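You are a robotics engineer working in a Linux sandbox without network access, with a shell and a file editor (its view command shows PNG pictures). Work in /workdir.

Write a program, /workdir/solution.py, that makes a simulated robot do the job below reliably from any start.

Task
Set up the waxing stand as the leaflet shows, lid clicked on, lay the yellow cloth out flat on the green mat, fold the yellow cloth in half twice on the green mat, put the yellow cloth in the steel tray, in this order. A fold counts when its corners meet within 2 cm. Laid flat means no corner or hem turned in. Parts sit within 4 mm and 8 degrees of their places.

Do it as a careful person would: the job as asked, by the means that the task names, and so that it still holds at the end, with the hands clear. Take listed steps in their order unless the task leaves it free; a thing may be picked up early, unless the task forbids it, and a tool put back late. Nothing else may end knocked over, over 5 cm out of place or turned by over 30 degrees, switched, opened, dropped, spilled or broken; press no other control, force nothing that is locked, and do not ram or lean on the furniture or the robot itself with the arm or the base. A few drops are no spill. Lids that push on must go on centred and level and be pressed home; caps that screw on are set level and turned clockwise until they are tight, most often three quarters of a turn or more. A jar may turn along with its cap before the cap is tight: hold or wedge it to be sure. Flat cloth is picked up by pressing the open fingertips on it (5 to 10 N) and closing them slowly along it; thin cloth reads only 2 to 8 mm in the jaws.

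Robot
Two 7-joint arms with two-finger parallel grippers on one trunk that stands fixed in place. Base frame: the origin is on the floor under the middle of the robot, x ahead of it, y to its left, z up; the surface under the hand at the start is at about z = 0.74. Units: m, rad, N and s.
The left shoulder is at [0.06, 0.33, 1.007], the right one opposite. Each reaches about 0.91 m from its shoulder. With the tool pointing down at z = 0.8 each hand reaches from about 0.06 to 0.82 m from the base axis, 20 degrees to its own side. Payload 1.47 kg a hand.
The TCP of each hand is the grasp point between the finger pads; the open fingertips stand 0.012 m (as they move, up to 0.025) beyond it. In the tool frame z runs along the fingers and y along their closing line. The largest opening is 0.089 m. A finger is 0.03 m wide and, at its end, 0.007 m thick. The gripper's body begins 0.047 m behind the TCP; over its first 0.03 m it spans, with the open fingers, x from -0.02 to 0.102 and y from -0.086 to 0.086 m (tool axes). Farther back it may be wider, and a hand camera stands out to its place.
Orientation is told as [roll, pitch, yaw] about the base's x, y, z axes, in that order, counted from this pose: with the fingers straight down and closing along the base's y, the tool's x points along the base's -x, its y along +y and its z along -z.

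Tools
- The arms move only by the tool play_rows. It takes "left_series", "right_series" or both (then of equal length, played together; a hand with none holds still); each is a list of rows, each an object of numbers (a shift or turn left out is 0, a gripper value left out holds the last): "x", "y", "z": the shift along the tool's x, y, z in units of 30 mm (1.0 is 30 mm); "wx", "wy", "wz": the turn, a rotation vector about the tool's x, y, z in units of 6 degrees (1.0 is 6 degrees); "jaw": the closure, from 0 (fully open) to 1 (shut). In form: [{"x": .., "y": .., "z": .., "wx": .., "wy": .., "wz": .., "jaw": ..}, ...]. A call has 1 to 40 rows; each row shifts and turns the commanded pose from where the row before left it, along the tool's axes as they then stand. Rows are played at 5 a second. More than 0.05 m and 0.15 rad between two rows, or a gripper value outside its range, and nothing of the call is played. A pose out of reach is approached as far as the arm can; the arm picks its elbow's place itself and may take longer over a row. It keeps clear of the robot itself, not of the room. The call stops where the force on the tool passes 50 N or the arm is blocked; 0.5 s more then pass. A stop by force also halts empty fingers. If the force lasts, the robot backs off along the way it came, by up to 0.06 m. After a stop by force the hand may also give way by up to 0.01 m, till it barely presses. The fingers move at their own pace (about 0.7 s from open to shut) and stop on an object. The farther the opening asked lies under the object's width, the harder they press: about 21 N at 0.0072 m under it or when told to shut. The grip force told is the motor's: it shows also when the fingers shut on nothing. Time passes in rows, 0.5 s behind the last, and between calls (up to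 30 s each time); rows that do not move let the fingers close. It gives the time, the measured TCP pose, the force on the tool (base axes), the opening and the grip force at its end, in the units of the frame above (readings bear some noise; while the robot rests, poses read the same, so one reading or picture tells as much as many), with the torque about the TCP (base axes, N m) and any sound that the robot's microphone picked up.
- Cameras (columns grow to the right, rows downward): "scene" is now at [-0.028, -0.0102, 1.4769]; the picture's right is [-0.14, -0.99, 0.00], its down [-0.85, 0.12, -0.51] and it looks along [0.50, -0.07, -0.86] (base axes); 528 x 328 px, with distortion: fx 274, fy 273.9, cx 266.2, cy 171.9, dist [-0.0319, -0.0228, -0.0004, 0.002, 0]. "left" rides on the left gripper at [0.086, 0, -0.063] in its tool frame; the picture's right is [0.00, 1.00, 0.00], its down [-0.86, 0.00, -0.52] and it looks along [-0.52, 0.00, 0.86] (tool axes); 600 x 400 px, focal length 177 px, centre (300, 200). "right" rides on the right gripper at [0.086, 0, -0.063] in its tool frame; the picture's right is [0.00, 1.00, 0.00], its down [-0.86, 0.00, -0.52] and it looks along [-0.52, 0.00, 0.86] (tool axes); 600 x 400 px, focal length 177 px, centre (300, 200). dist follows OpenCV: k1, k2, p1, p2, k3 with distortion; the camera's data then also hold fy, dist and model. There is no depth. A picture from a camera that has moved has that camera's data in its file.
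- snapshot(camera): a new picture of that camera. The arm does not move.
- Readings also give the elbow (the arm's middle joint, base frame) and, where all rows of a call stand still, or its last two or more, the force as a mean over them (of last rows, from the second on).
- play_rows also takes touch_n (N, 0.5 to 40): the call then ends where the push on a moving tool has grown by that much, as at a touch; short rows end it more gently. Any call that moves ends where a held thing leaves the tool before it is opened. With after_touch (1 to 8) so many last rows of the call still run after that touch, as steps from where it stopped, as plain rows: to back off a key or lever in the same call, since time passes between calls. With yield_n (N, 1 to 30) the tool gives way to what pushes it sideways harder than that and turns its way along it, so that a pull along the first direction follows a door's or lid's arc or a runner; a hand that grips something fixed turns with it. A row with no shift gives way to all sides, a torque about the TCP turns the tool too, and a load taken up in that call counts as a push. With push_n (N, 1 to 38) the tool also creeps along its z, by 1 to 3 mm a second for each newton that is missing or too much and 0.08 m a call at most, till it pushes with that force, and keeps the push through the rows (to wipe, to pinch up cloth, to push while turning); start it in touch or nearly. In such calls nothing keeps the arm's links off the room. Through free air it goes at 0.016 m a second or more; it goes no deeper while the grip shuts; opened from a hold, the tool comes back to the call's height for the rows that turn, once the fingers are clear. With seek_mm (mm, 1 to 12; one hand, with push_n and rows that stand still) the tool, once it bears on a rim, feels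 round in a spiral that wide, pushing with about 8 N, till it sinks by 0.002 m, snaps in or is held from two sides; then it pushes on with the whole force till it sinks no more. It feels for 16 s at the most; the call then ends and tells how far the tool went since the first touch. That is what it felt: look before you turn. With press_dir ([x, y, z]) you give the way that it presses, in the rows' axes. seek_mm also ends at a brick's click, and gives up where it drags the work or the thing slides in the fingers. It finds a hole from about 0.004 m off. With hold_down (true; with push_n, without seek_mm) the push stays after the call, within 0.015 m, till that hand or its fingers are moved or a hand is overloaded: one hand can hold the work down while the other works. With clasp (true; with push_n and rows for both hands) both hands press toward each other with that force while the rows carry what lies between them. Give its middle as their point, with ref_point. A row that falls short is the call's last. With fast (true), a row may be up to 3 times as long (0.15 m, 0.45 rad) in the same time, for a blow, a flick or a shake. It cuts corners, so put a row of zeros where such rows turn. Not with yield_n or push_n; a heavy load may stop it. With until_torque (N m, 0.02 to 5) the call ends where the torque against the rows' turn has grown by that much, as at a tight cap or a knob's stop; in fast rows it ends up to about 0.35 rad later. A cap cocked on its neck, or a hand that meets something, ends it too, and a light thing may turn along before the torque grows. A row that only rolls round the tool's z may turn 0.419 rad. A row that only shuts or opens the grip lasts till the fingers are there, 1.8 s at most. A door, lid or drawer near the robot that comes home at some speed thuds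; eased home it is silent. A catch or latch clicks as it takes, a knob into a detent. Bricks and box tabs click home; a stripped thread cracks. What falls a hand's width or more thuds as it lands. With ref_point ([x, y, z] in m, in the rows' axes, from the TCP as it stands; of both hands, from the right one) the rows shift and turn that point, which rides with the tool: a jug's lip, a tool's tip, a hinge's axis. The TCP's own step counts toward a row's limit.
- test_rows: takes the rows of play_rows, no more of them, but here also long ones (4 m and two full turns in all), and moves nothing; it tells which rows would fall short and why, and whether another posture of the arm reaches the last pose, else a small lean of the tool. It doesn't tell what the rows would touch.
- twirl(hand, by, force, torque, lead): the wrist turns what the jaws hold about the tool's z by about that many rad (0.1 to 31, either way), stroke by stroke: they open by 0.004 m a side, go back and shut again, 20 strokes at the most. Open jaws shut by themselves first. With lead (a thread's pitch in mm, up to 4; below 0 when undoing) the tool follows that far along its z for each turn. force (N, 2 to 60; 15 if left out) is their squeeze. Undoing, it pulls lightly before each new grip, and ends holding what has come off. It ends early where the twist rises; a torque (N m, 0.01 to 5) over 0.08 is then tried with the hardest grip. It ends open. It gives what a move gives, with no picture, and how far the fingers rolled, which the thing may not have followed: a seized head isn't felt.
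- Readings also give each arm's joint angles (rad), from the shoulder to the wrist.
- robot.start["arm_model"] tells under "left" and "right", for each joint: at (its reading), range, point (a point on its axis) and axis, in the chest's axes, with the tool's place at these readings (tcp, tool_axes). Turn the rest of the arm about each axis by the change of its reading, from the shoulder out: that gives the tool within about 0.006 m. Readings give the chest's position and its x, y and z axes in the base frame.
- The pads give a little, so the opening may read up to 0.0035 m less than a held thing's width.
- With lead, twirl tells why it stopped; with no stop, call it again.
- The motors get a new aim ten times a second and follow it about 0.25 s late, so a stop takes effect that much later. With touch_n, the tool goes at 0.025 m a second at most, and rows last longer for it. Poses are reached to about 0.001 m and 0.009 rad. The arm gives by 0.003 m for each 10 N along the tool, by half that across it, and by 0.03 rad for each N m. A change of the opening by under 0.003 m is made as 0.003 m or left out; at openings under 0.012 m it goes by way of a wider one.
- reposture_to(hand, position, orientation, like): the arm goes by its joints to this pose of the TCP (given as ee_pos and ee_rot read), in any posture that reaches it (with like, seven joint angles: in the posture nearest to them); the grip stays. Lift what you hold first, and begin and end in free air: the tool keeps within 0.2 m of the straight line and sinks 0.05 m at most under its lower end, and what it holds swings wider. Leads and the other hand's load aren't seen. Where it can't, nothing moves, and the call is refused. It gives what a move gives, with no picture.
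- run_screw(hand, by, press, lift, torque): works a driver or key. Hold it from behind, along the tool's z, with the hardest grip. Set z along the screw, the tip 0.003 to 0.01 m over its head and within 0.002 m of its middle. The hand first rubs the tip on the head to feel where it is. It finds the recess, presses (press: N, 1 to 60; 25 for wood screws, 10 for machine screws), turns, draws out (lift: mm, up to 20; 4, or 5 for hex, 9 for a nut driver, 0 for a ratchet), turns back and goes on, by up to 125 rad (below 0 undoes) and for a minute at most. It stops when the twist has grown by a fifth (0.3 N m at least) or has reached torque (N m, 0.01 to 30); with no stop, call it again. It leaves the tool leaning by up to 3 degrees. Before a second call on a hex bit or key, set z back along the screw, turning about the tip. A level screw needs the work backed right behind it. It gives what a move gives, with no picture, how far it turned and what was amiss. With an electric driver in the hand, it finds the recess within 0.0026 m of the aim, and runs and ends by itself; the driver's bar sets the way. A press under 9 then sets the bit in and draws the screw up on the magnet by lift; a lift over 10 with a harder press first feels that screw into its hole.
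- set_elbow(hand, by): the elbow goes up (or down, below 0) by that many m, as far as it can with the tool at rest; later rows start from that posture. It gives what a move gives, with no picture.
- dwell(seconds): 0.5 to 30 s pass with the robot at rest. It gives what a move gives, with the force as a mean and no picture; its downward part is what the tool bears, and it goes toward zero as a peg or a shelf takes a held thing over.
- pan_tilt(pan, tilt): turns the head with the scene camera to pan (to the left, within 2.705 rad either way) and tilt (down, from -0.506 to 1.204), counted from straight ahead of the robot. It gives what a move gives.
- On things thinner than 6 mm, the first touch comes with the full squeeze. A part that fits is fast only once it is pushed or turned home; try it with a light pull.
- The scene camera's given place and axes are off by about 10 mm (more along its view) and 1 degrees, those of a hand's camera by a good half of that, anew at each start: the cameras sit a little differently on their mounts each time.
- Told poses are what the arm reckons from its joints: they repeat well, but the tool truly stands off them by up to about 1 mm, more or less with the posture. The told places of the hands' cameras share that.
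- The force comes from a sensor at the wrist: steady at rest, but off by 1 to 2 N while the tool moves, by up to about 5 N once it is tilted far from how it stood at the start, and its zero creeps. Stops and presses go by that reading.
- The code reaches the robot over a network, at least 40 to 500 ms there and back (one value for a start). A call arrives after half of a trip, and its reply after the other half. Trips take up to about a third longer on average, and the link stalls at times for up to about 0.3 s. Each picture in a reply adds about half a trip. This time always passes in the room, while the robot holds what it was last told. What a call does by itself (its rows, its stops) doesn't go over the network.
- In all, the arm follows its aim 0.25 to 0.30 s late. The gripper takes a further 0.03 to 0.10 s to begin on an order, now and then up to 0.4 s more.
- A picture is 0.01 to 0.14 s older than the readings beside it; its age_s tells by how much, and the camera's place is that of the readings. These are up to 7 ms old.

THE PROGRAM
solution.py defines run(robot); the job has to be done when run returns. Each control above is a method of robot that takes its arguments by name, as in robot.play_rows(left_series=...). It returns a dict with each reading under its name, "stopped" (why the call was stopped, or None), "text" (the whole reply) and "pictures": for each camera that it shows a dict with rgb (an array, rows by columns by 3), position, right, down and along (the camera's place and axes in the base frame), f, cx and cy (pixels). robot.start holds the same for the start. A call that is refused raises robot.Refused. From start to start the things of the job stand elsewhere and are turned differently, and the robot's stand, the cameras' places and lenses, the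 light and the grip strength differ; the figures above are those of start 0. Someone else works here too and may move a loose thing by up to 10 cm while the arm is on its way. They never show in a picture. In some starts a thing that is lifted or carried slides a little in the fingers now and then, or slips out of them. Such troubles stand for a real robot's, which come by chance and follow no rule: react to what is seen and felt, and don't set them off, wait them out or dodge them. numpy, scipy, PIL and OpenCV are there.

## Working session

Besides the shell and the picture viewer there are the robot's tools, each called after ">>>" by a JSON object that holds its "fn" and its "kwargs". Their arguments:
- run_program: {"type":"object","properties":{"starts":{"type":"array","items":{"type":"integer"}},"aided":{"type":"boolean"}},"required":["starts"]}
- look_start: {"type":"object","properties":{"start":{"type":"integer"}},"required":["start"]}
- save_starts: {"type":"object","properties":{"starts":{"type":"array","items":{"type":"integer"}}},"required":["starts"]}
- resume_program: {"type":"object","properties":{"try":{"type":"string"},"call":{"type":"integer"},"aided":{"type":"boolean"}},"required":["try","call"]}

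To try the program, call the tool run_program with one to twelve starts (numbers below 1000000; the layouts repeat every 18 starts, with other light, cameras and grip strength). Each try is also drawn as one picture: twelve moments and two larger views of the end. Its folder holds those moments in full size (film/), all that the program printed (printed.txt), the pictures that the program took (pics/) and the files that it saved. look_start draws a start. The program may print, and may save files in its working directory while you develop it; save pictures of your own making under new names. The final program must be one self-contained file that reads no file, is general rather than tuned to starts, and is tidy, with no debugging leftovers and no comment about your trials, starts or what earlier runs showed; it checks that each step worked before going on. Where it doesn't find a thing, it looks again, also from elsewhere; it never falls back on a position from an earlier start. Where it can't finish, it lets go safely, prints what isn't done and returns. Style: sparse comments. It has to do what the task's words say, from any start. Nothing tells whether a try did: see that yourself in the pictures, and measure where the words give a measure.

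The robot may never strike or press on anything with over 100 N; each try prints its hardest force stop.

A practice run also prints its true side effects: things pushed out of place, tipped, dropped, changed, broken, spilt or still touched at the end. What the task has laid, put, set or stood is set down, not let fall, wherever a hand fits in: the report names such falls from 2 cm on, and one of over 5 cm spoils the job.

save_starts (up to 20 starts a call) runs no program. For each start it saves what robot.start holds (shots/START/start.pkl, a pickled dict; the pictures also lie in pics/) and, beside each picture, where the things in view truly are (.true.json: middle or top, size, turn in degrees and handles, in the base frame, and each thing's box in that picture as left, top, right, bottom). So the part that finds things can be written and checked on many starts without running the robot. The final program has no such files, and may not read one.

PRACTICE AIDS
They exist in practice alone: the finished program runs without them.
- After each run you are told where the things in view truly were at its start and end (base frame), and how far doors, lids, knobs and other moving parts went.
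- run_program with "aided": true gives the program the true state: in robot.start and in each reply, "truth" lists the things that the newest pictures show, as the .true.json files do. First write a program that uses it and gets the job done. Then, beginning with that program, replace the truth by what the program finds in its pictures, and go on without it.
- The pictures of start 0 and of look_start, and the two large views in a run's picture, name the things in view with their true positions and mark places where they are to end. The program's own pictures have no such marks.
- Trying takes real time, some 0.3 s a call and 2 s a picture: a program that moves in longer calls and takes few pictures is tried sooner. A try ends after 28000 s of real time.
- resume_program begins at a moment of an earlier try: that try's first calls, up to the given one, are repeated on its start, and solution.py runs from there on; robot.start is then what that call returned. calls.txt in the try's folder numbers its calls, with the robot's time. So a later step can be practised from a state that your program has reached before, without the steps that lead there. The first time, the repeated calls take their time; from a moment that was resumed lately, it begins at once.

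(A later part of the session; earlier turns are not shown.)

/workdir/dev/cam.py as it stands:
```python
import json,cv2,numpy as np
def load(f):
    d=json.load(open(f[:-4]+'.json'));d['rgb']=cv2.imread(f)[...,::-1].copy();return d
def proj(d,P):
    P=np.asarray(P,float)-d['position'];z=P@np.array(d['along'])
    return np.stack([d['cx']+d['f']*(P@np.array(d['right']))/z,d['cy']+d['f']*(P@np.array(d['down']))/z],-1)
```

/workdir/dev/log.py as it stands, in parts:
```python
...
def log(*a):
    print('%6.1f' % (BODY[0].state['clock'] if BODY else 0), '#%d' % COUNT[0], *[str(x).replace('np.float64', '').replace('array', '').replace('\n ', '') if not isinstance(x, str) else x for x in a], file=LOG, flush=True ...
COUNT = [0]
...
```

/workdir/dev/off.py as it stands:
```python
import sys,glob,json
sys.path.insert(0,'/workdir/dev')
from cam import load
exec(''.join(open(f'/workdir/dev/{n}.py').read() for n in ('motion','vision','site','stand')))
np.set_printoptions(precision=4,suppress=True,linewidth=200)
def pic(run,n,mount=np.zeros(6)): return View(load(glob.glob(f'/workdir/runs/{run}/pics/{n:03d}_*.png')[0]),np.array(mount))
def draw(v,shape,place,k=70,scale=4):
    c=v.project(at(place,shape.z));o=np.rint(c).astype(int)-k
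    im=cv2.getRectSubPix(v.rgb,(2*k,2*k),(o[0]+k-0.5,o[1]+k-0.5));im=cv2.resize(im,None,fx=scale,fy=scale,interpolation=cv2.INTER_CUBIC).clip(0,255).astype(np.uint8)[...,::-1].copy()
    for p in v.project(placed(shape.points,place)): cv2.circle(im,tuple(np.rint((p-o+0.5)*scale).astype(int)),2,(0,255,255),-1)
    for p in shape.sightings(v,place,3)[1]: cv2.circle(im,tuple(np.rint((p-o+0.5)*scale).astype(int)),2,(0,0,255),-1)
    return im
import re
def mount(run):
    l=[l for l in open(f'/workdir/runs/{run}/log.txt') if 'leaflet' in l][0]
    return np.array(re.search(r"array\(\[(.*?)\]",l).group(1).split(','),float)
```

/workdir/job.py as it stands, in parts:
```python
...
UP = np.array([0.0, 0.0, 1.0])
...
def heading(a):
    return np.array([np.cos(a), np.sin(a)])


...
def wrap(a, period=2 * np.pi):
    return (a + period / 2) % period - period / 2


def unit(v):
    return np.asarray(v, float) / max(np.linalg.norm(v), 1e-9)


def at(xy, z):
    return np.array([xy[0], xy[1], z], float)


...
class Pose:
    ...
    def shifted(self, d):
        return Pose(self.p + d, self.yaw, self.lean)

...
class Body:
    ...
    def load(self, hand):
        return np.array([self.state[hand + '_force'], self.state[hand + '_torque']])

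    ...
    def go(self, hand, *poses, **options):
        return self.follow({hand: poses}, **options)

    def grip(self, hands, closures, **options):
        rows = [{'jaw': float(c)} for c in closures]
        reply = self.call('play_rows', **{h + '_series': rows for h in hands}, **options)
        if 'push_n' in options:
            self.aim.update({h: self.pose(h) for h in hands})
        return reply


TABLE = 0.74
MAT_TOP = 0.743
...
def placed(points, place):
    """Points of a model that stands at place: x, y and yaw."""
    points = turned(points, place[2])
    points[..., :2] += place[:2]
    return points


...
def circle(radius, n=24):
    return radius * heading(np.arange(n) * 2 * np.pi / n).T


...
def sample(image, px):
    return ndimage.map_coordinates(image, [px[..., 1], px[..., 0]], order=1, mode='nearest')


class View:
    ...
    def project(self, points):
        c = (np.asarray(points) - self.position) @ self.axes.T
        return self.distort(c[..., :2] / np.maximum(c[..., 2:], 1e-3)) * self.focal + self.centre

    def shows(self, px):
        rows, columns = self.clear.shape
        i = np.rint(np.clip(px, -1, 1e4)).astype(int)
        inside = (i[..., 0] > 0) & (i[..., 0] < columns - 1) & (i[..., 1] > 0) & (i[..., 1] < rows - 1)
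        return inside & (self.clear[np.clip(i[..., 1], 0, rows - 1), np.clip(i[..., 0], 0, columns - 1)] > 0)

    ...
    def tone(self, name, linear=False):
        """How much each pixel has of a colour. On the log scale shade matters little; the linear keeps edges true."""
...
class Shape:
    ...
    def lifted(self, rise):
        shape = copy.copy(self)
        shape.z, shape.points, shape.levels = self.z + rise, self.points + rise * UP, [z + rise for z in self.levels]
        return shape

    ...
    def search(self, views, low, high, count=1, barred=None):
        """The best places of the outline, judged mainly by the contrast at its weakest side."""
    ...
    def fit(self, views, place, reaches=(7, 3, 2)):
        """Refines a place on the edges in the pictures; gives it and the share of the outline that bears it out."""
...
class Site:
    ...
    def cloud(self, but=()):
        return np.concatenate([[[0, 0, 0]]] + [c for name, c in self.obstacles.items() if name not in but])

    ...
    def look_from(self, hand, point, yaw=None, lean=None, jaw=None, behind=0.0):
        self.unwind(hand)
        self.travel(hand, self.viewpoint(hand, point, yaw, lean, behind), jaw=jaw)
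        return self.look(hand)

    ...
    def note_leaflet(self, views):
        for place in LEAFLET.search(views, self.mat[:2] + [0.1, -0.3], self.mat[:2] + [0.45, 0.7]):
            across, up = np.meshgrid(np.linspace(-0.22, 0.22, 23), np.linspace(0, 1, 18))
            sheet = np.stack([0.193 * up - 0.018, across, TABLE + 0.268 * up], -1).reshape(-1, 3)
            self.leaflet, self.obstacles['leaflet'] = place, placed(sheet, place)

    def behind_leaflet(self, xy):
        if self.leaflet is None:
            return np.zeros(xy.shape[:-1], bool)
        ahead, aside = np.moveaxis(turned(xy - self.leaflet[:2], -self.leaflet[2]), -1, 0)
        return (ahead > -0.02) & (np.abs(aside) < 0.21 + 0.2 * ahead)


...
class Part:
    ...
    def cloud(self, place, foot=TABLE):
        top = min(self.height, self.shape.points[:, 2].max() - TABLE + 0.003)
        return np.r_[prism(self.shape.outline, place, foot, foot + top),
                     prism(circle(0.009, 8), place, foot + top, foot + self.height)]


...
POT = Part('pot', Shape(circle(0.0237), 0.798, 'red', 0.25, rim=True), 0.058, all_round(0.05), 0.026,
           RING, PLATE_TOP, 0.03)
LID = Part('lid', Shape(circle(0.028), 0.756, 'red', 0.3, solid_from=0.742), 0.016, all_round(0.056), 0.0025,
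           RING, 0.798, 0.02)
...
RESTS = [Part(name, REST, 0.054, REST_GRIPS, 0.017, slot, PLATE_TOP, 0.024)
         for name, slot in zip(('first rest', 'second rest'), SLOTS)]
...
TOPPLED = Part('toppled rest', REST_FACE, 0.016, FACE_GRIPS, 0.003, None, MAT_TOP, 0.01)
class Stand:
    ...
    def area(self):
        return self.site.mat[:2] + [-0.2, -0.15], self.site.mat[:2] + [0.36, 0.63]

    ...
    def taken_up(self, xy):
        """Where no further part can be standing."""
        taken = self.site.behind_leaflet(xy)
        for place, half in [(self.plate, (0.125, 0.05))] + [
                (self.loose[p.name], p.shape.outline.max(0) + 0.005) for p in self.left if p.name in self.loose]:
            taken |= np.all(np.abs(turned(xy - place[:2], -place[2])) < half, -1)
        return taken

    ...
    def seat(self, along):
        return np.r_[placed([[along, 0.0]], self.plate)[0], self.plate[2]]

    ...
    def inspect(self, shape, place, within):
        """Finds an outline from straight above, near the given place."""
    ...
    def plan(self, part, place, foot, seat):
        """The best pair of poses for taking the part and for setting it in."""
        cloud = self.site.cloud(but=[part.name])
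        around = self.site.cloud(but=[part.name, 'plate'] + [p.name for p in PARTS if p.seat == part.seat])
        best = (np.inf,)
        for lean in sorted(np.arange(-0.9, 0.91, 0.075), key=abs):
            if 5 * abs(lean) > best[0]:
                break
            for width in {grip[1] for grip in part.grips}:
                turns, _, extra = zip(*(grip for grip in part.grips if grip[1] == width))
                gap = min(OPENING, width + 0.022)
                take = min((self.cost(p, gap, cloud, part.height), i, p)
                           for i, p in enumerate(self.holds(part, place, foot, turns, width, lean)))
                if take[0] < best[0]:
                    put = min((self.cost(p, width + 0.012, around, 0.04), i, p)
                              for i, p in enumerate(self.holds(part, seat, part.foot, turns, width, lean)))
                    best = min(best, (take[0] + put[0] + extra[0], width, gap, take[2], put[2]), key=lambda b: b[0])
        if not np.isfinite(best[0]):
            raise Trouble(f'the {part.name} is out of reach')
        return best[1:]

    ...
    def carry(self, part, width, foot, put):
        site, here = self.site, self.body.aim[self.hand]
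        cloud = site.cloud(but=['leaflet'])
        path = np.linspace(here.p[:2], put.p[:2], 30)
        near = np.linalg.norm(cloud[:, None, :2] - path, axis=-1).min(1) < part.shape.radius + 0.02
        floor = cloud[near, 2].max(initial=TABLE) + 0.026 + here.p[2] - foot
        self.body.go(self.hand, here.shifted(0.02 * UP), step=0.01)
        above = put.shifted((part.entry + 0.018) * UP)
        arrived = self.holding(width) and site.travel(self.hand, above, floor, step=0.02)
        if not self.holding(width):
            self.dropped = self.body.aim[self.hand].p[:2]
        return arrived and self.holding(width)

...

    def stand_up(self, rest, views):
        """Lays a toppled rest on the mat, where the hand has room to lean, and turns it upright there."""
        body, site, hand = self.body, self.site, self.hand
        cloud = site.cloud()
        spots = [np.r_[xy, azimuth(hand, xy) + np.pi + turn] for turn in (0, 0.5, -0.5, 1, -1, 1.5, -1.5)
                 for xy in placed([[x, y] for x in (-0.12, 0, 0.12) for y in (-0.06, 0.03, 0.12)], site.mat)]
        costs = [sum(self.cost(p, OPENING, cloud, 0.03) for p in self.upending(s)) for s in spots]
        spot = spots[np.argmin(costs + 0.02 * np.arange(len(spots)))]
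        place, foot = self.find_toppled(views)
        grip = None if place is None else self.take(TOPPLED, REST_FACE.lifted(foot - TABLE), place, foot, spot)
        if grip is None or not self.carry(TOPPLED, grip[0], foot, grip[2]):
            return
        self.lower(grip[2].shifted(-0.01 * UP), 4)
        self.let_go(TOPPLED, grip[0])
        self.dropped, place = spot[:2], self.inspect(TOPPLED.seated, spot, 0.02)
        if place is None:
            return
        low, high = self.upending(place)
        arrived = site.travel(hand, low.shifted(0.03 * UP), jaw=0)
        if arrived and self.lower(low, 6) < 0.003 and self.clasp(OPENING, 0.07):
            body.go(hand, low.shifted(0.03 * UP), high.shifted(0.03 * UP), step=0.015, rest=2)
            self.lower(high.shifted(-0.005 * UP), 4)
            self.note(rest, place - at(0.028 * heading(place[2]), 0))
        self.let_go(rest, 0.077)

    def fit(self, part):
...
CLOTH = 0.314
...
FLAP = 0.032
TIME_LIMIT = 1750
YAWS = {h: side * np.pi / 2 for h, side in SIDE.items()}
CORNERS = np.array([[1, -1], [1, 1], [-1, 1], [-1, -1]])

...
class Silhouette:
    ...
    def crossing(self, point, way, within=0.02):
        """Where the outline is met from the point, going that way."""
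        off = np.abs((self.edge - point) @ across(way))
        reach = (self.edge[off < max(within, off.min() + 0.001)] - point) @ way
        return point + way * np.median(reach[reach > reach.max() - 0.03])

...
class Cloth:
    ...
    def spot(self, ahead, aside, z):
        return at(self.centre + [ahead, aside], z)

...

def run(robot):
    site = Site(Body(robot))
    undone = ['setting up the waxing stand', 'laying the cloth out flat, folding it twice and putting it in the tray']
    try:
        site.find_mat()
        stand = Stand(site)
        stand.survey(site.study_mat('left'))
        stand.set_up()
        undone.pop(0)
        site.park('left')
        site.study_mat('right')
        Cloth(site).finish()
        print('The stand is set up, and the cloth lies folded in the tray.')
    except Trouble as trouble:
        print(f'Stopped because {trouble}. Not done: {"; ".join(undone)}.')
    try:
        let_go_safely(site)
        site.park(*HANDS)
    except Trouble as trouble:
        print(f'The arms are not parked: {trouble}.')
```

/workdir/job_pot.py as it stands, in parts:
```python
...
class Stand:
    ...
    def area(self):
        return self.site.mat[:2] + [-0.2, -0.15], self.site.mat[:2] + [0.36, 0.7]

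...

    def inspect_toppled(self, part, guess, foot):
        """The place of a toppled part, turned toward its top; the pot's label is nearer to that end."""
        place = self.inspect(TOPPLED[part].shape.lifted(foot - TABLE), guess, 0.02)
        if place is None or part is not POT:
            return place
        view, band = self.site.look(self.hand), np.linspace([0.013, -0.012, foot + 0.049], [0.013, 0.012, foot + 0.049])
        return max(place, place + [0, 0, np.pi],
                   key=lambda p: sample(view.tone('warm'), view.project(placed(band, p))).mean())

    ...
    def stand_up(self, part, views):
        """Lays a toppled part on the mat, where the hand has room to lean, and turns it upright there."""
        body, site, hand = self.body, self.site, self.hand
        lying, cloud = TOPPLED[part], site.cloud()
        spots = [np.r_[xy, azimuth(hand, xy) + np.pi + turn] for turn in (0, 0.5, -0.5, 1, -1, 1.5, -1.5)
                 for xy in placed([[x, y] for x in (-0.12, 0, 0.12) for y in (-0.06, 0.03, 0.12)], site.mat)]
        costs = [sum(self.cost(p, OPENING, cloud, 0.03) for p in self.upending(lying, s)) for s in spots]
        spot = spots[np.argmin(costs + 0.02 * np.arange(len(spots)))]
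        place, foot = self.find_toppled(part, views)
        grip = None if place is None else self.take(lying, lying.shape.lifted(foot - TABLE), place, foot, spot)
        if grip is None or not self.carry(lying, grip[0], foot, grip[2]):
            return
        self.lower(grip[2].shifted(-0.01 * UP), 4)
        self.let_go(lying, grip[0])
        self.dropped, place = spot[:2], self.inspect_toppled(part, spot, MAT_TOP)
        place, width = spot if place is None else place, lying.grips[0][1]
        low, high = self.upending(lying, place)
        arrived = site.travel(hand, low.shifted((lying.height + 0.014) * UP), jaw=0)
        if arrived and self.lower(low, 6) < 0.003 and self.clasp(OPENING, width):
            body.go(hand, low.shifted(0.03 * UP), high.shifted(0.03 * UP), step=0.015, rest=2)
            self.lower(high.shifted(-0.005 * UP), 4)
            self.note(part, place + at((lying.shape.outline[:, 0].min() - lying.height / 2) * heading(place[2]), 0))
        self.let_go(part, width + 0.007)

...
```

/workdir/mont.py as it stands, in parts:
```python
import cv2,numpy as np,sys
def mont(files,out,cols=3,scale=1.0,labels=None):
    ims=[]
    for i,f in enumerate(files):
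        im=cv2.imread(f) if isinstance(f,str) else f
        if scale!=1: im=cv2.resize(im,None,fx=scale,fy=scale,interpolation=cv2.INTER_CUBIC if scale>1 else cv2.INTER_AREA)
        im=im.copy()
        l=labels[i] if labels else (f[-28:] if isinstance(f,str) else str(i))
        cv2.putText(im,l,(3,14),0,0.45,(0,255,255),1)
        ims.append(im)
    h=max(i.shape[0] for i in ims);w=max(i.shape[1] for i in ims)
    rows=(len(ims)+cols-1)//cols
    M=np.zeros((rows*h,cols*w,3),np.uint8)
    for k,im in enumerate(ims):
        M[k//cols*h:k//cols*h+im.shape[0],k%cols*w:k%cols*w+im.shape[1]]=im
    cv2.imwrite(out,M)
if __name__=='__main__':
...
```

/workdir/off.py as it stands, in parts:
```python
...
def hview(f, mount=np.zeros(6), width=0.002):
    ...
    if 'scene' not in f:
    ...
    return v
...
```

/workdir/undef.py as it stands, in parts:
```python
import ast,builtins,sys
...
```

View /workdir/m1.png

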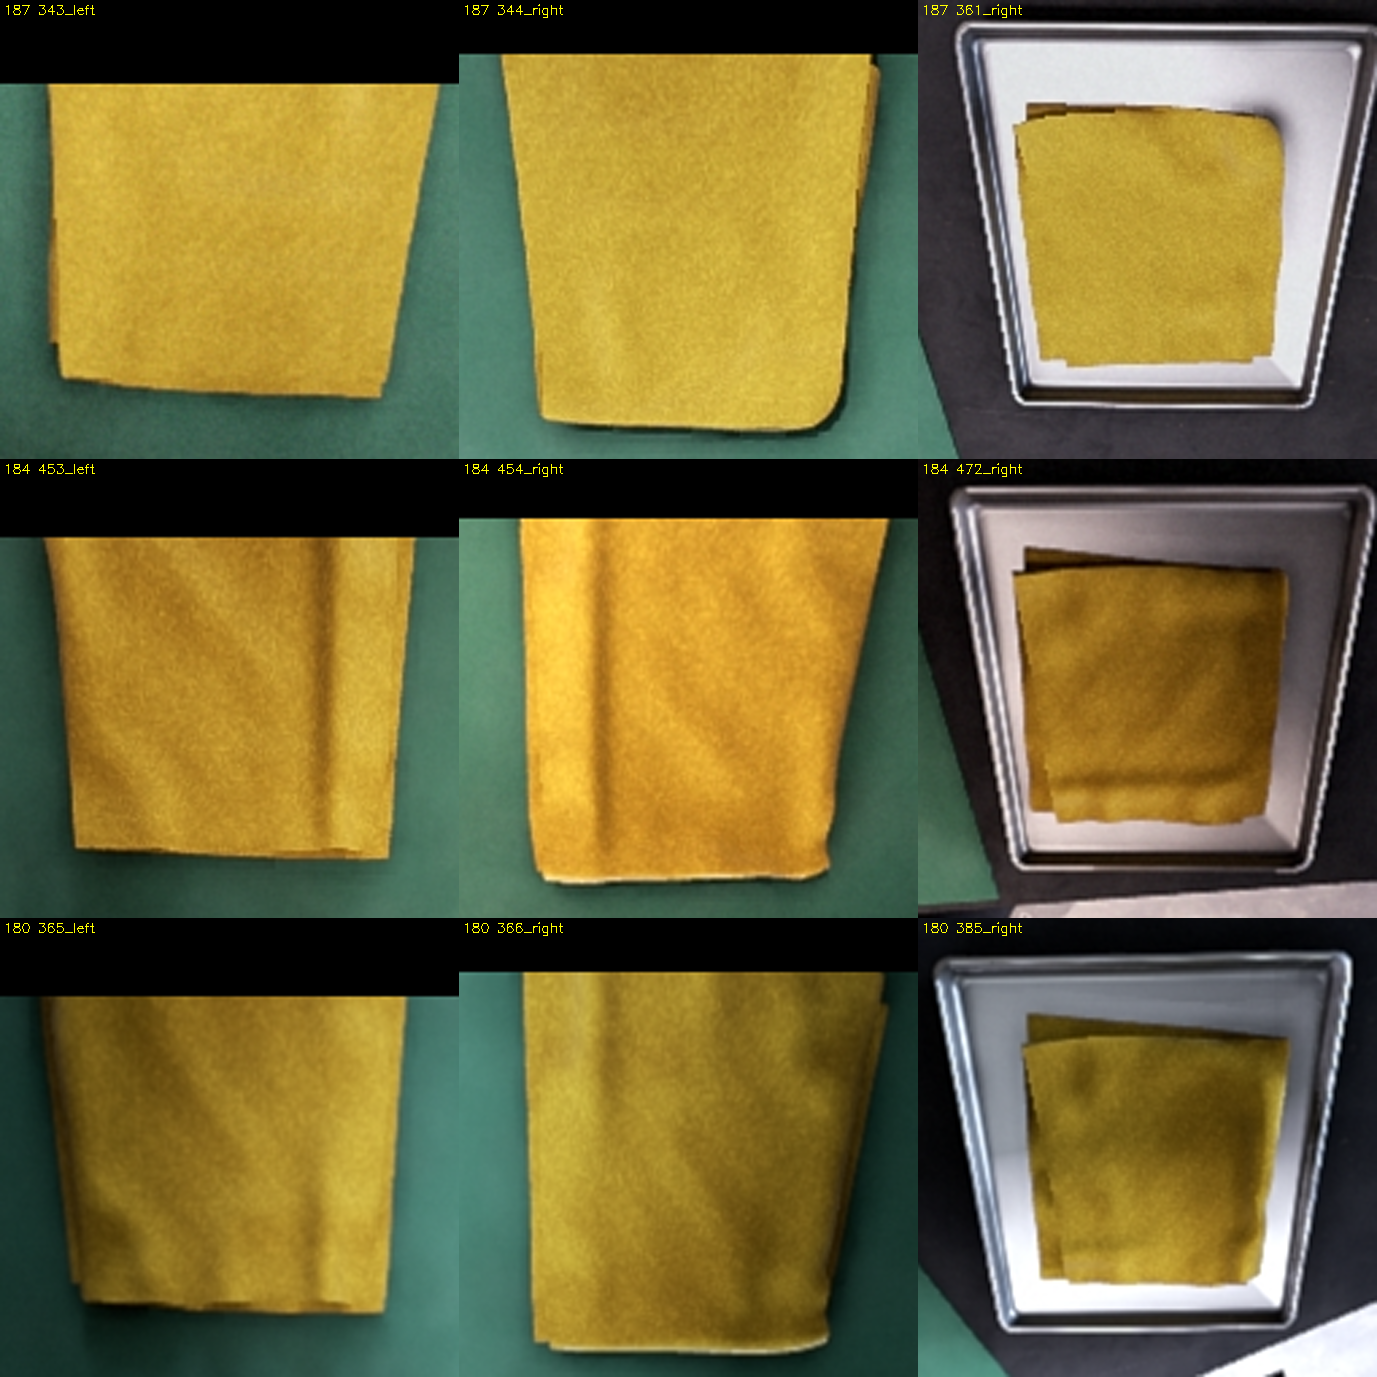

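```bash
cd /workdir && python3 - <<'E'
import cv2,numpy as np,glob
from mont import mont
fs=[];L=[]
for r in [f'125_start{s}' for s in (181,182,186,188,189,190)]+[f'123_start{s}' for s in (168,169,172,173,175,176,177,179)]:
    f=sorted(glob.glob(f'runs/{r}/pics/*_right.png'),key=lambda f:int(f.split('/')[-1].split('_')[0]))[-1]
    im=cv2.imread(f); h=cv2.cvtColor(im,cv2.COLOR_BGR2HSV)
    m=((h[...,0]>15)&(h[...,0]<35)&(h[...,1]>130)&(h[...,2]>40)).astype(np.uint8)
    k,lab,st,c=cv2.connectedComponentsWithStats(m); i=1+st[1:,4].argmax(); x,y=c[i].astype(int)
    pad=cv2.copyMakeBorder(im,100,100,100,100,0); cr=pad[y+37:y+163,x+37:x+163].astype(float)
    cr=np.clip(cr*200/np.median(im[lab==i][:,2]),0,255).astype(np.uint8); fs.append(cr); L.append(r)
mont(fs,'m1.png',5,2.6,L)
E
sed -n '/def parted_evenly/,/def stow/p' job.py
```

```text
    def parted_evenly(self, way, width, near=None):
        """Whether the pinches have the cloth by its middle; if not, they are undone."""
        if self.holding(*HANDS):
            outward = unit(self.fingertips('left') - self.fingertips('right'))
            lengths = {h: self.hem_lengths(h, way, side * outward) for h, side in SIDE.items()}
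            faults = []
            for hand, (a, b) in lengths.items():
                gathered = CLOTH - a - b
                faults += [abs(a - b) - (0.0135 if hand == near else 0.019), gathered - width - 0.016]
                if near and hand != near:
                    faults.append(0.013 - gathered)
            if not any(fault > self.slack for fault in faults):
                return True
        self.body.follow({h: [self.pinched[h].shifted(0.003 * UP)] for h in HANDS}, step=0.01)
        self.unpinch(width + 0.025)
        return False

    def fold(self, way, end, low=0.005, apart=0.0):
        """Lifts the cloth by the line between the hands and lays both halves down together, going that way."""
        body, top = self.body, CLOTH / 2 + 0.011
        shift = end - np.mean([self.fingertips(h) for h in HANDS], 0)
        outward = apart / 2 * unit(self.fingertips('left') - self.fingertips('right'))
        path = [(0.21, top), (0.18, top - 0.038), (0.135, top - 0.05), (0, low)]
        for xy, z in [((0, 0), top)] + [(shift - back * way, z) for back, z in path]:
            routes = {h: [self.leaning(h, p.shifted(at(xy + SIDE[h] * outward, z)))] for h, p in self.pinched.items()}
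            self.carry(routes, step=0.02, rest=2 * (z == top))
        body.grip(HANDS, [jaw_for(0.02)])
        routes = {h: [self.leaning(h, body.aim[h].shifted(at(0.04 * way, z))) for z in (0, 0.05)] for h in HANDS}
        if not body.follow(routes, step=0.012):
            self.rise(HANDS)

    @staticmethod
    def leaning(hand, pose):
        way = pose.R[:2, 0] * np.sign(pose.R[:2, 0] @ heading(azimuth(hand, pose.p)))
        for lean in np.arange(0, 0.6, 0.02):
            if stretch(hand, swung(pose, lean * way)) < ARM_SPAN:
                break
        return swung(pose, lean * way)

    def fold_once(self, seen, width=0.038):
        """Takes the side hems by their middles; what the cloth lacks in length is mostly in the hem that was held."""
        meets, middles = seen.corners()[1], {}
        for hand, (far, near) in (('left', meets[[1, 2]]), ('right', meets[[0, 3]])):
            lacking = CLOTH + 0.008 - np.linalg.norm(far - near)
            middles[hand] = (far + near) / 2 - (0.3 * self.end * lacking + 0.001) * unit(far - near)
        left = unit(middles['left'] - middles['right'])
        ahead = -across(left)
        pinches = {h: Pinch.around(seen.crossing(middles[h], side * left) - side * 0.012 * left, ahead, width, YAWS[h])
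                   for h, side in SIDE.items()}
        self.pinch(pinches, firm=0.001)
        if not self.parted_evenly(ahead, width):
            return False
        self.fold(ahead, self.centre + [np.interp(self.centre[0], (0.42, 0.55), (0.12, 0.02)), 0])
        return True

    @staticmethod
    def on_edge(hand, point, inward, lean, width, z=LYING):
        """The pose that has the fingertips' outer edge over the point; with a lean, that edge is the lowest."""
        middle = at(point + 0.015 * np.cos(lean) * inward, z + 0.015 * abs(np.sin(lean)))
        pose = Pose(middle, own_yaw(hand, point, bearing(inward)), lean * inward)
        return pose.shifted(-fingertip(width) * pose.R[:, 2])

    def fold_again(self, seen, width=0.035, back=0.011):
        """Pads take only the layer they bear on: they push the upper hem back and then rock onto the lower one."""
        body, jaws = self.body, {h: jaw_for(width) for h in HANDS}
        meets = seen.corners(begin=0.015, end=0.07)[1]
        hem, fold = (meets[2] + meets[3]) / 2, (meets[0] + meets[1]) / 2
        left = unit(meets[1] + meets[2] - meets[0] - meets[3])
        ahead = -across(left)
        hem, fold = seen.crossing(hem, -ahead), seen.crossing(fold, ahead)
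        near, far = HANDS if fold[1] < 0 and fold[0] > 0.6 or fold[1] < -0.15 else HANDS[::-1]
        poses = {near: self.on_edge(near, hem - 0.005 * ahead, ahead, -0.05, width, LYING + 0.004)}
        for lean in np.arange(0.1, -0.5, -0.02):
            point = fold + np.interp(lean, (-0.1, 0.1), (0.015, -0.004)) * ahead
            poses[far] = self.on_edge(far, point, -ahead, lean, width, LYING + 0.005)
            if stretch(far, poses[far].shifted(0.04 * UP)) < ARM_SPAN:
                break
        self.bring({near: self.on_edge(near, hem, ahead, 0.4, width, LYING + 0.04)}, jaws)
        rocked = body.load(near)
        for hand in (near, far):
            self.press({hand: poses[hand]}, {hand: jaws[hand]}, 6)
            self.level_pads({hand: jaws[hand]}, 6)
            for by, leans in ((back, (-0.05, -0.05)), (0, (-0.05, 0.15)), (0, (0.15, 0.4))) * (hand == near):
                a, b = (self.on_edge(near, hem + k * by * ahead, ahead, lean, width) for k, lean in enumerate(leans))
                here = body.aim[near]
                goal = Pose(here.p + b.p - a.p, here.yaw, here.lean + b.lean - a.lean)
                self.slide({near: goal}, {near: [jaws[near]] * 5}, 6)
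        self.zero[near] = rocked
        self.bear(jaws, 6)
        pinches = {h: Pinch.around(p, left, width) for h, p in ((near, hem), (far, fold))}
        self.close(pinches, 7)
        if not self.parted_evenly(left, width, near):
            return False
        self.fold(-left, (hem + fold) / 2 - 0.07 * left, 0.013, 0.004)
        return True

    def find_tray(self):
        site, near = self.site, self.tray[:2]
        for height, within in ((1.06, 0.13), (1.14, 0.25)):
            view = site.look_from('right', at(near, height), jaw=1, behind=0.06)
            for self.tray in TRAY.search([view], near - within, near + within):
                return
        raise Trouble('the steel tray is not to be seen')

    def stow(self, seen, deep):
```

View /workdir/m1.png

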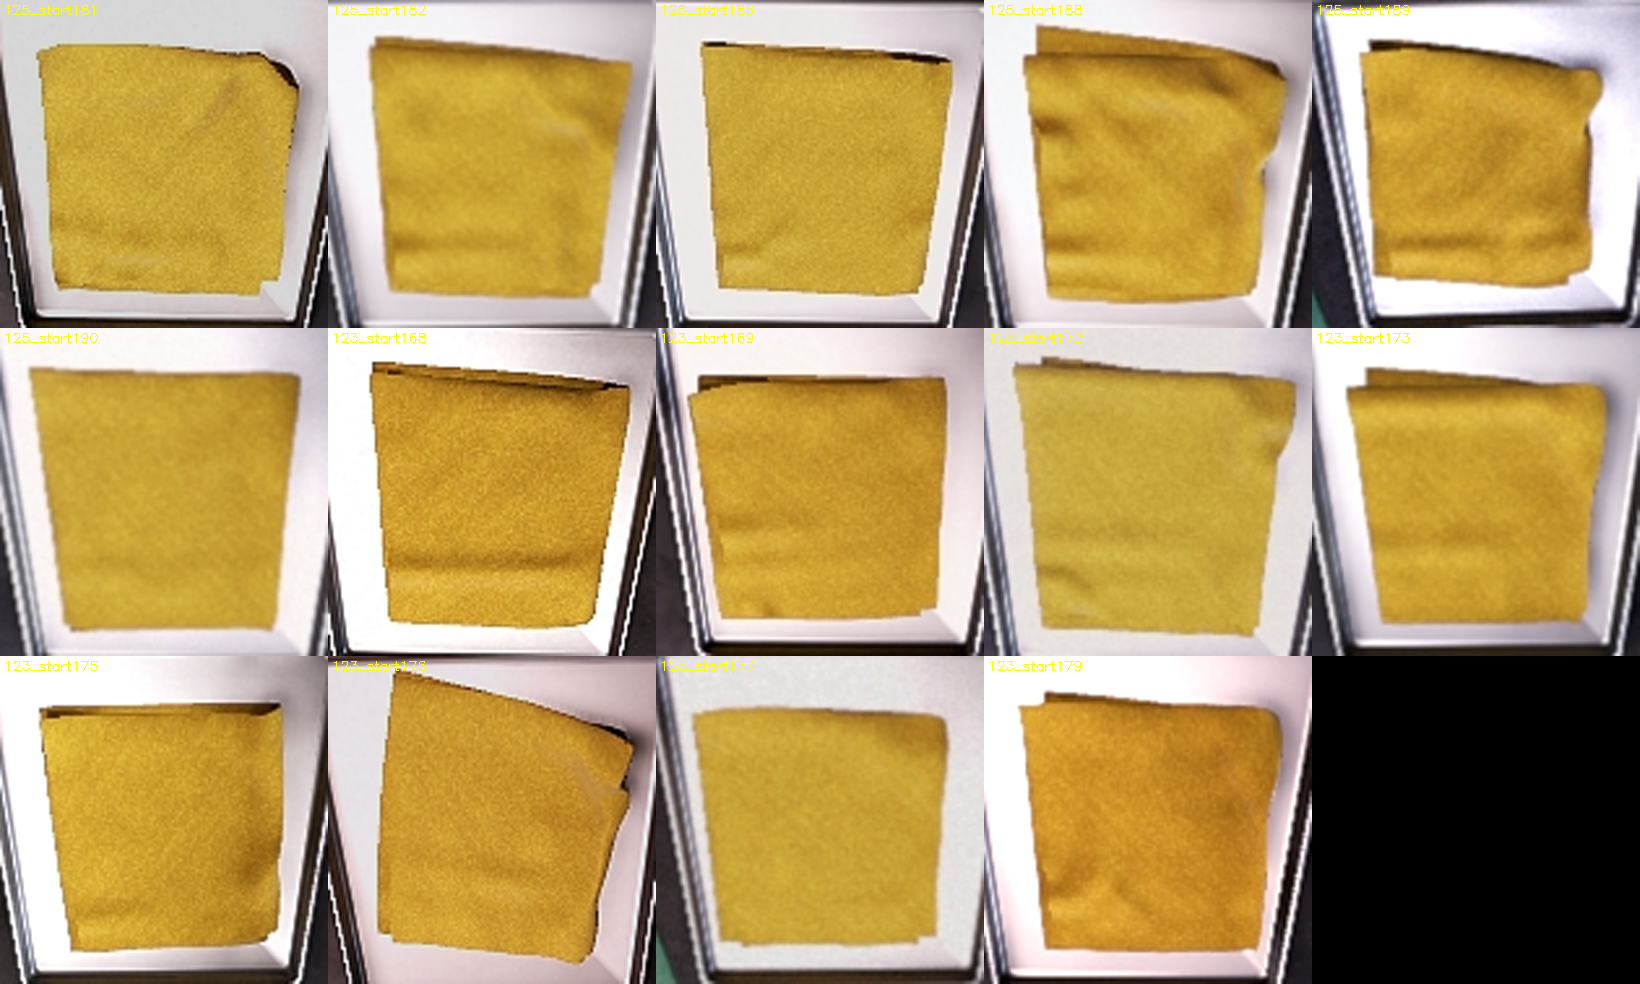

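```bash
cd /workdir && sed -n '/def hem_lengths/,/def parted_evenly/p' job.py; (for r in 125_start{180,181,182,184,186,187,188,189,190} 123_start{168,169,172,173,175,176,177,179}; do echo $r; done | OMP_NUM_THREADS=1 timeout 100 xargs -P 3 -n1 python3 l3.py | sort | sed 's/lean[^z]*z [0-9.]*//g'); P=runs/125_start191/pics; ls $P | grep png | tr '\n' ' ' | cut -c200-500; python3 - <<'E'
import cv2
from mont import mont
P='runs/125_start191/pics/'
fs=[P+f'{n:03d}_left.png' for n in (77,79,87,89,92,114)]+['runs/125_start185/pics/%03d_left.png'%n for n in (45,54,57)]
mont(fs,'m1.png',3,0.85)
E
```

```text
    def hem_lengths(self, hand, way, outward):
        """How long the hem is from the pinch on, that way and the other way."""
        view, point, lengths = self.site.look(hand), self.fingertips(hand), []
        for sign in (1, -1):
            seen = Silhouette([view], point + sign * 0.115 * way - 0.02 * outward, 0.08, least=0.2)
            lengths.append(sign * way @ (seen.crossing(point - 0.02 * outward, sign * way) - point) if seen else np.nan)
        return lengths

    def parted_evenly(self, way, width, near=None):
123_start168 302 iters 1 [146, 153] 299  [147, 145] 292 
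123_start169 347 iters 2 [146, 148] 294  [145, 144] 289 
123_start172 351 iters 2 [142, 148] 290  [143, 145] 288 
123_start173 289 iters 4 [146, 151] 297  [146, 144] 290 
123_start175 370 iters 4 [147, 149] 296  [144, 154] 298 
123_start176 306 iters 0 [143, 147] 290  [143, 146] 289 
123_start176 478 iters 1 [144, 154] 298  [145, 143] 288 
123_start177 302 iters 2 [144, 151] 295  [144, 143] 287 
123_start179 281 iters 4 [146, 145] 291  [148, 144] 292 
125_start180 306 iters 0 [151, 147] 298  [144, 144] 288 
125_start181 317 iters 3 [146, 148] 294  [145, 145] 290 
125_start181 651 iters 2 [148, 152] 300  [146, 145] 291 
125_start182 314 iters 1 [152, 150] 302  [143, 146] 289 
125_start184 301 iters 1 [149, 152] 301  [157, 148] 305 
125_start184 390 iters 4 [153, 152] 305  [149, 147] 296 
125_start186 300 iters 1 [152, 151] 303  [142, 144] 286 
125_start187 287 iters 2 [143, 148] 291  [151, 144] 295 
125_start188 285 iters 4 [146, 149] 295  [143, 149] 292 
125_start188 740 iters 7 [156, 151] 307  [161, 144] 305 
125_start188 824 iters 5 [154, 152] 306  [147, 148] 295 
125_start189 367 iters 1 [151, 148] 299  [143, 145] 288 
125_start190 317 iters 0 [145, 147] 292  [144, 148] 292 
48_left.png 063_left.png 065_left.png 068_left.png 077_left.png 079_left.png 082_left.png 084_left.png 087_left.png 089_left.png 092_left.png 112_left.png 114_left.png 117_left.png 119_left.png 122_left.png 124_left.png 126_left.png 129_left.png 131_left.png 133_left.png 136_left.png 138_left.png 141
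```

View /workdir/m1.png

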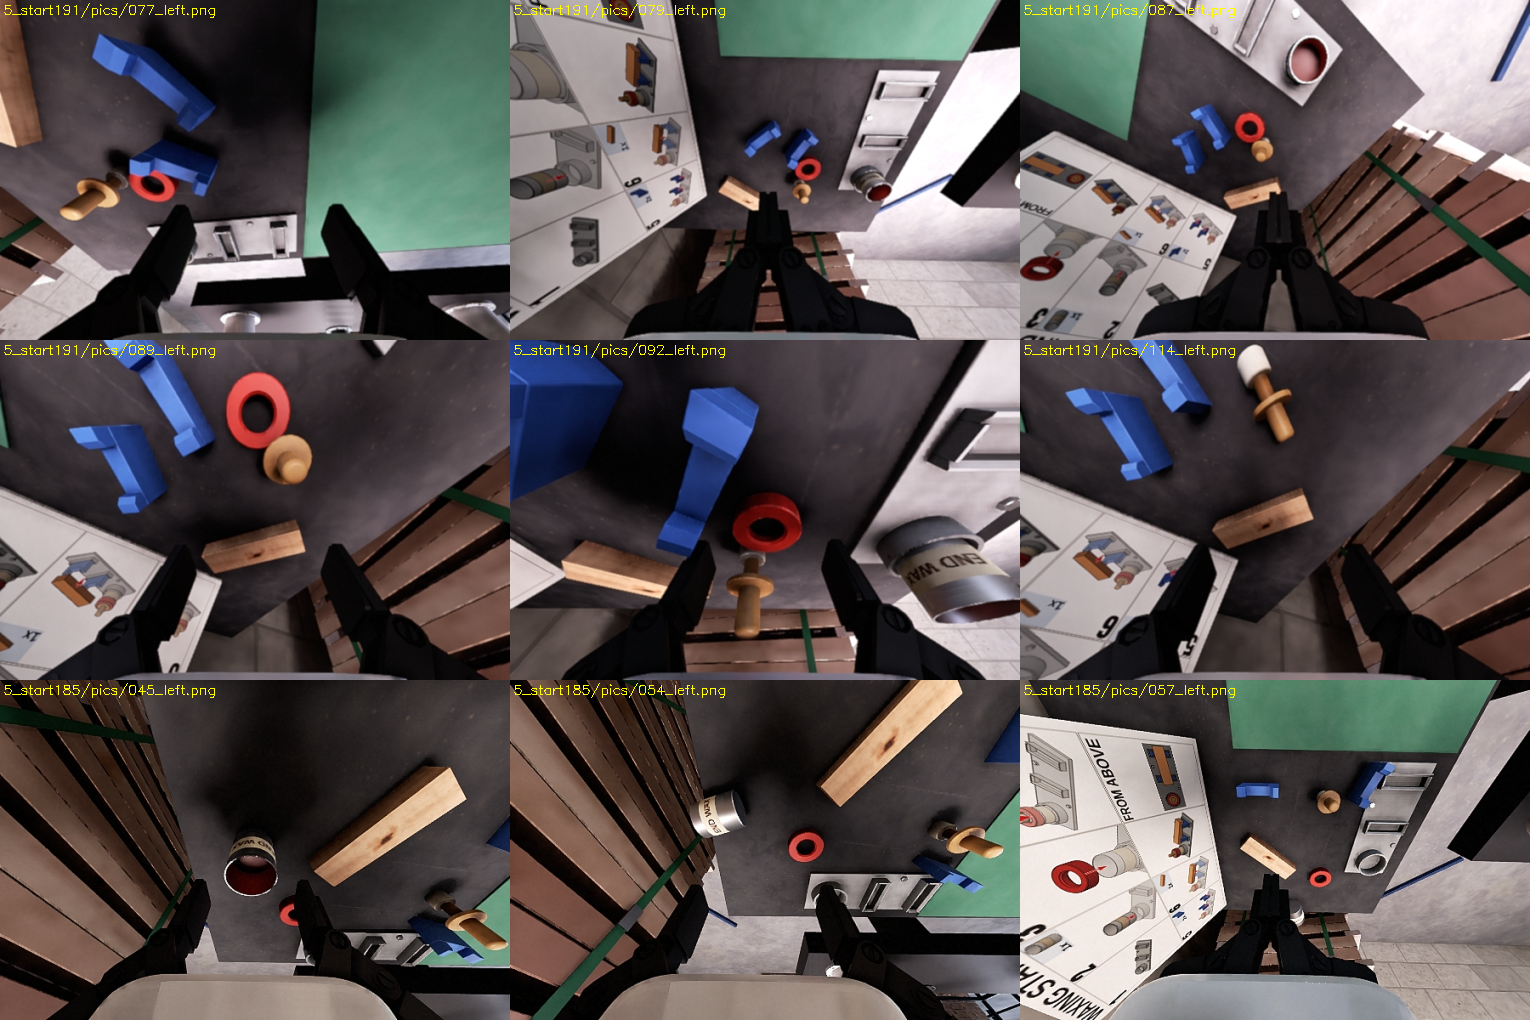

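```bash
cd /workdir && sed -n '/def tone/,/^    def [a-z]*(/p' job.py | head -30; grep -n "TONES" -A12 job.py | head -30; sed -n '/def viewpoint/,/def look_from/p' job.py; cat > mouth.py <<'E'
import off, plans, json, numpy as np, glob
J=off.J
for d,pl,rng in (('runs/124_start174/pics/',[0.5785,0.330,0.141],(60,96)),('runs/125_start185/pics/',[0.589,0.651,None],(54,127))):
    for f in sorted(glob.glob(d+'*_left.png')):
        n=int(f[-12:-9])
        if not rng[0]<=n<=rng[1]: continue
        v=off.hview(f); r=[]
        yaws=[pl[2],pl[2]+np.pi] if pl[2] is not None else [1.25,1.25+np.pi]
        for y in yaws:
            way=J.heading(y); c=J.circle(0.012,12)
            pts=J.placed(np.c_[np.full(len(c),0.029),c[:,0],0.765+c[:,1]],np.r_[pl[:2],y])
            to=v.position-pts.mean(0); cos=to[:2]@way/np.linalg.norm(to); px=v.project(pts)
            if cos>0.25 and v.shows(px).all(): r.append((round(y,2),round(cos,2),round(np.linalg.norm(to),2),round(float(np.median(J.sample(v.tone('red'),px))),2)))
        if r: print(d[5:17],n,r)
E
python3 mouth.py | sed 's/np.float64//g'
```

```text
    def tone(self, name, linear=False):
        """How much each pixel has of a colour. On the log scale shade matters little; the linear keeps edges true."""
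        r, g, b = np.moveaxis(self.rgb if linear else np.log(self.rgb + 12), -1, 0)
        return {'bright': lambda: r,
                'dark': lambda: -g,
                'pale': lambda: b,
                'green': lambda: g - r,
                'warm': lambda: r - b,
                'blue': lambda: b - r,
                'red': lambda: r - g - np.abs(g - b),
                'yellow': lambda: np.minimum(r, g) - b,
                'orange': lambda: np.minimum(r - b, 2.5 * (g - b))}[name]()


class Plan:
    """A grid over a part of the table, on which pictures are laid out as seen from straight above."""

    def __init__(self, low, high, cell):
        self.cell = cell
        self.xy = np.stack(np.meshgrid(*(np.arange(a, b, cell) for a, b in zip(low, high)), indexing='ij'), -1)

    def of(self, view, image, z):
    def viewpoint(self, hand, point, yaw=None, lean=None, behind=0.0):
        """A pose that brings the hand's camera to the point or as near to it as may be."""
        cloud, way = np.r_[self.cloud(), self.other_hand(hand)], heading(azimuth(hand, point))
        wish = self.body.aim[hand].yaw if yaw is None else own_yaw(hand, point, yaw)
        options = []
        for turn in np.arange(-3, 3.1, 0.25):
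            for tilt in [0 * way, 0.2 * way, 0.4 * way] if lean is None else [lean]:
                for back in (0, 0.02, 0.05, 0.1, 0.15, 0.2, 0.3, -0.05, -0.1):
                    pose = Pose(point, wish + turn, tilt)
                    pose = pose.shifted(at(-back * way, 0) - pose.R @ (CAMERA - [behind, 0, 0]))
                    cost = strain(hand, pose) + 25 * abs(back) + abs(turn) * (0.3 if yaw is None else 4)
                    options.append((cost, len(options), pose))
        for cost, _, pose in sorted(options):
            if np.isfinite(cost) and self.room(pose, OPENING, cloud) > 0.02:
                return pose
        raise Mishap('found no place to look from')

    def look_from(self, hand, point, yaw=None, lean=None, jaw=None, behind=0.0):
124_start174 78 [(0.14, (0.3), (0.32), 0.03)]
124_start174 96 [(0.14, (0.42), (0.14), 0.46)]
125_start185 57 [(4.39, (0.68), (0.47), 0.04)]
125_start185 59 [(4.39, (0.38), (0.34), 0.0)]
125_start185 62 [(4.39, (0.6), (0.36), 0.04)]
125_start185 69 [(4.39, (0.8), (0.61), 0.09)]
125_start185 72 [(4.39, (0.53), (0.42), 0.04)]
125_start185 74 [(4.39, (0.25), (0.3), 0.02)]
125_start185 82 [(4.39, (0.71), (0.44), 0.05)]
125_start185 85 [(4.39, (0.46), (0.32), 0.01)]
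125_start185 90 [(4.39, (0.68), (0.47), 0.06)]
125_start185 92 [(4.39, (0.38), (0.34), 0.0)]
125_start185 95 [(4.39, (0.6), (0.36), 0.05)]
125_start185 100 [(4.39, (0.8), (0.61), 0.1)]
125_start185 102 [(4.39, (0.53), (0.42), 0.04)]
125_start185 105 [(4.39, (0.25), (0.3), 0.02)]
125_start185 112 [(4.39, (0.71), (0.44), 0.06)]
125_start185 114 [(4.39, (0.46), (0.32), -0.01)]
125_start185 120 [(4.39, (0.68), (0.47), 0.05)]
125_start185 123 [(4.39, (0.38), (0.34), 0.01)]
125_start185 125 [(4.39, (0.6), (0.36), 0.05)]
```

```bash
cd /workdir && ls runs/124_start174; ls -t *.py *.pkl | head -20 | tr '\n' ' '; python3 -c "
import pickle,sys
try:
    d=pickle.load(open('pot.pkl','rb')); print(type(d), [ (k,str(v)[:80]) for k,v in d.items()] if isinstance(d,dict) else [str(x)[:150] for x in d])
except Exception as e: print(e)"
cp job_pot.py job.py && python3 - <<'E'
s=open('job.py').read()
def rep(a,b):
    global s
    assert s.count(a)==1,(s.count(a),a); s=s.replace(a,b)
def between(a,b,new):
    global s
    i=s.index(a); j=s.index(b,i); s=s[:i]+new+s[j:]
rep("self.site.mat[:2] + [0.36, 0.7]","self.site.mat[:2] + [0.36, 0.63]")
rep("self.mat[:2] + [0.1, -0.3], self.mat[:2] + [0.45, 0.7]","self.mat[:2] + [0.1, -0.3], self.mat[:2] + [0.45, 0.48]")
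between("    def inspect_toppled(","    def stand_up(",'''    def toward_mouth(self, place, foot):
        """Turns the toppled pot's place toward its mouth, which shows the red wax."""
        place = place + [0, 0, np.pi * (heading(place[2]) @ (self.site.mat - place)[:2] < 0)]
        view = self.site.look_from(self.hand, at(placed([[0.11, 0.0]], place)[0], foot + 0.17), place[2] + np.pi, jaw=0)
        end = np.c_[np.full(12, 0.029), circle(0.012, 12) + [0, foot + 0.025]]
        return place + [0, 0, np.pi * (np.median(sample(view.tone('red'), view.project(placed(end, place)))) < 0.2)]

    def find_toppled(self, part, views):
        """The place of a toppled part, turned toward its top, and the level that it lies on."""
        def barred(xy):
            bar = self.site.behind_leaflet(xy) | (xy[..., 1] > self.site.mat[1] + 0.58)
            for rest in set(RESTS) - set(self.left):
                bar |= np.linalg.norm(xy - self.seat(rest.seat)[:2], axis=-1) < 0.04
            if part is POT:
                bar |= self.dropped is None or self.taken_up(xy) | (np.linalg.norm(xy - self.dropped, axis=-1) > 0.2)
            return bar

        shape = TOPPLED[part].shape
        for chosen in (views[:1], views):
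            for guess in shape.search(chosen, *self.area(), 2, barred):
                for foot in (TABLE, 0.75, 0.76):
                    place = self.inspect(shape.lifted(foot - TABLE), guess, 0.02)
                    if place is not None:
                        return self.toward_mouth(place, foot) if part is POT else place, foot
        return None, None

''')
rep('''        self.dropped, place = spot[:2], self.inspect_toppled(part, spot, MAT_TOP)
        place, width = spot if place is None else place, lying.grips[0][1]
''','''        self.dropped, place, width = spot[:2], self.inspect(lying.seated, spot, 0.02), lying.grips[0][1]
        if place is None:
            return
        if part is POT:
            place[2] = spot[2] + wrap(place[2] - spot[2], np.pi)
''')
rep('''        best = (np.inf,)
        for lean in sorted''','''        alike = [[g for g in part.grips if g[1] == width] for width in {g[1] for g in part.grips}]
        best = (np.inf,)
        for lean in sorted''')
rep('''            for width in {grip[1] for grip in part.grips}:
                turns, _, extra = zip(*(grip for grip in part.grips if grip[1] == width))
''','''            for grips in [[g] for g in part.grips] if part in TOPPLED.values() else alike:
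                turns, (width, *_), extra = zip(*grips)
''')
rep('''        self.body.go(self.hand, here.shifted(0.02 * UP), step=0.01)
        above = put''','''        overhead = cloud[np.linalg.norm(cloud[:, :2] - here.p[:2], axis=1) < part.shape.radius, :2]
        if part is LID and len(overhead):
            here = here.shifted(at(0.014 * unit(here.p[:2] - overhead.mean(0)), 0.003))
            self.body.go(self.hand, here)
        self.body.go(self.hand, here.shifted(0.02 * UP), step=0.01)
        above = put''')
rep('''                gathered = CLOTH - a - b
                faults += [abs(a - b) - (0.0135 if hand == near else 0.019), gathered - width - 0.016]
''','''                gathered = CLOTH - a - b
                faults += [abs(a - b - LEAD) - 0.012 if hand == near else abs(a - b) - 0.019, gathered - width - 0.016]
''')
rep("seen.crossing(hem, -ahead), seen.crossing(fold, ahead)","seen.crossing(hem - LEAD * left, -ahead), seen.crossing(fold, ahead)")
rep("TIME_LIMIT = 1750\n","TIME_LIMIT = 1750\nLEAD = 0.003  # the last fold lies this far off the middle, as drawing the cloth into the tray pulls its upper half back\n")
open('job.py','w').write(s)
E
python3 undef.py job.py; awk 'length>120' job.py; grep -n "^def wrap" -A3 job.py; grep -n "def cloud" -A5 job.py
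```

```text
calls.txt
film
film.png
pics
printed.txt
solution.py
mouth.py b183.py leaf.py mock.py job_v2.py solution.py job.py job_pot.py pot.pkl edit23.py pot.py edit22.py sk.py l3.py l2.py v2.py v1.py off.py ov.py plans.py <class 'tuple'> ["{'left': array([3.30712892e-03, 6.43576751e-03, 7.23599439e-05, 2.41855218e-03,\n       9.07624414e-04, 5.11512271e-03])}", '[ 5.34844879e-01 -5.49881446e-02 -2.86623541e-04]', "[({'position': [0.4422, 0.0545, 1.0399], 'right': [-0.2915, 0.9565, 0.0005], 'down': [0.8212, 0.25, 0.513], 'along': [0.4906, 0.1499, -0.8584], 'f': 1"]
undefined set()
unused ['run']
self attrs set()
40:def wrap(a, period=2 * np.pi):
41-    return (a + period / 2) % period - period / 2
42-
43-
504:    def cloud(self, but=()):
505-        return np.concatenate([[[0, 0, 0]]] + [c for name, c in self.obstacles.items() if name not in but])
506-
507-    def room(self, pose, width, cloud):
508-        corners = np.concatenate([box_corners(box) for box in hand_boxes(width)[[1, 2, 4, 5, 6, 7, 8]]])
509-        near = cloud[np.linalg.norm(cloud - pose.p + 0.1 * pose.R[:, 2], axis=1) < 0.25]
--
676:    def cloud(self, place, foot=TABLE):
677-        top = min(self.height, self.shape.points[:, 2].max() - TABLE + 0.003)
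678-        return np.r_[prism(self.shape.outline, place, foot, foot + top),
679-                     prism(circle(0.009, 8), place, foot + top, foot + self.height)]
680-
681-
```

```bash
cd /workdir && python3 - <<'E'
t=open('runs/124_start174/solution.py').read()
i=t.rindex('def run(robot)'); test=t[i:]
print(test)
test=test.replace("'inspect_toppled'","'toward_mouth', 'inspect'").replace("    stand.fit(POT)\n","    stand.fit(POT)\n    print('done')\n")
open('solution.py','w').write(open('job.py').read()+'\n\n'+test)
E
python3 -c "import solution"
```

```text
def run(robot):
    site = Site(Body(robot))
    import pickle
    site.mounts, site.mat, views = pickle.load(open('/workdir/pot.pkl', 'rb'))
    stand = Stand(site); stand.plate = np.array([0.42, 0.28, -np.pi / 2]); stand.dropped = np.array([0.57, 0.29])
    site.note_leaflet([View(*v) for v in views])
    for name in ('inspect_toppled', 'take', 'carry', 'lower', 'clasp', 'set_in', 'locate'):
        def wrapped(*a, f=getattr(stand, name), name=name, **k):
            r = f(*a, **k); print(round(site.body.state['clock']), name, r if name != 'take' else r and r[0], site.body.width('left'), site.body.aim['left'].p.round(3), site.body.aim['left'].lean.round(2)); return r
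        setattr(stand, name, wrapped)
    stand.fit(POT)
```

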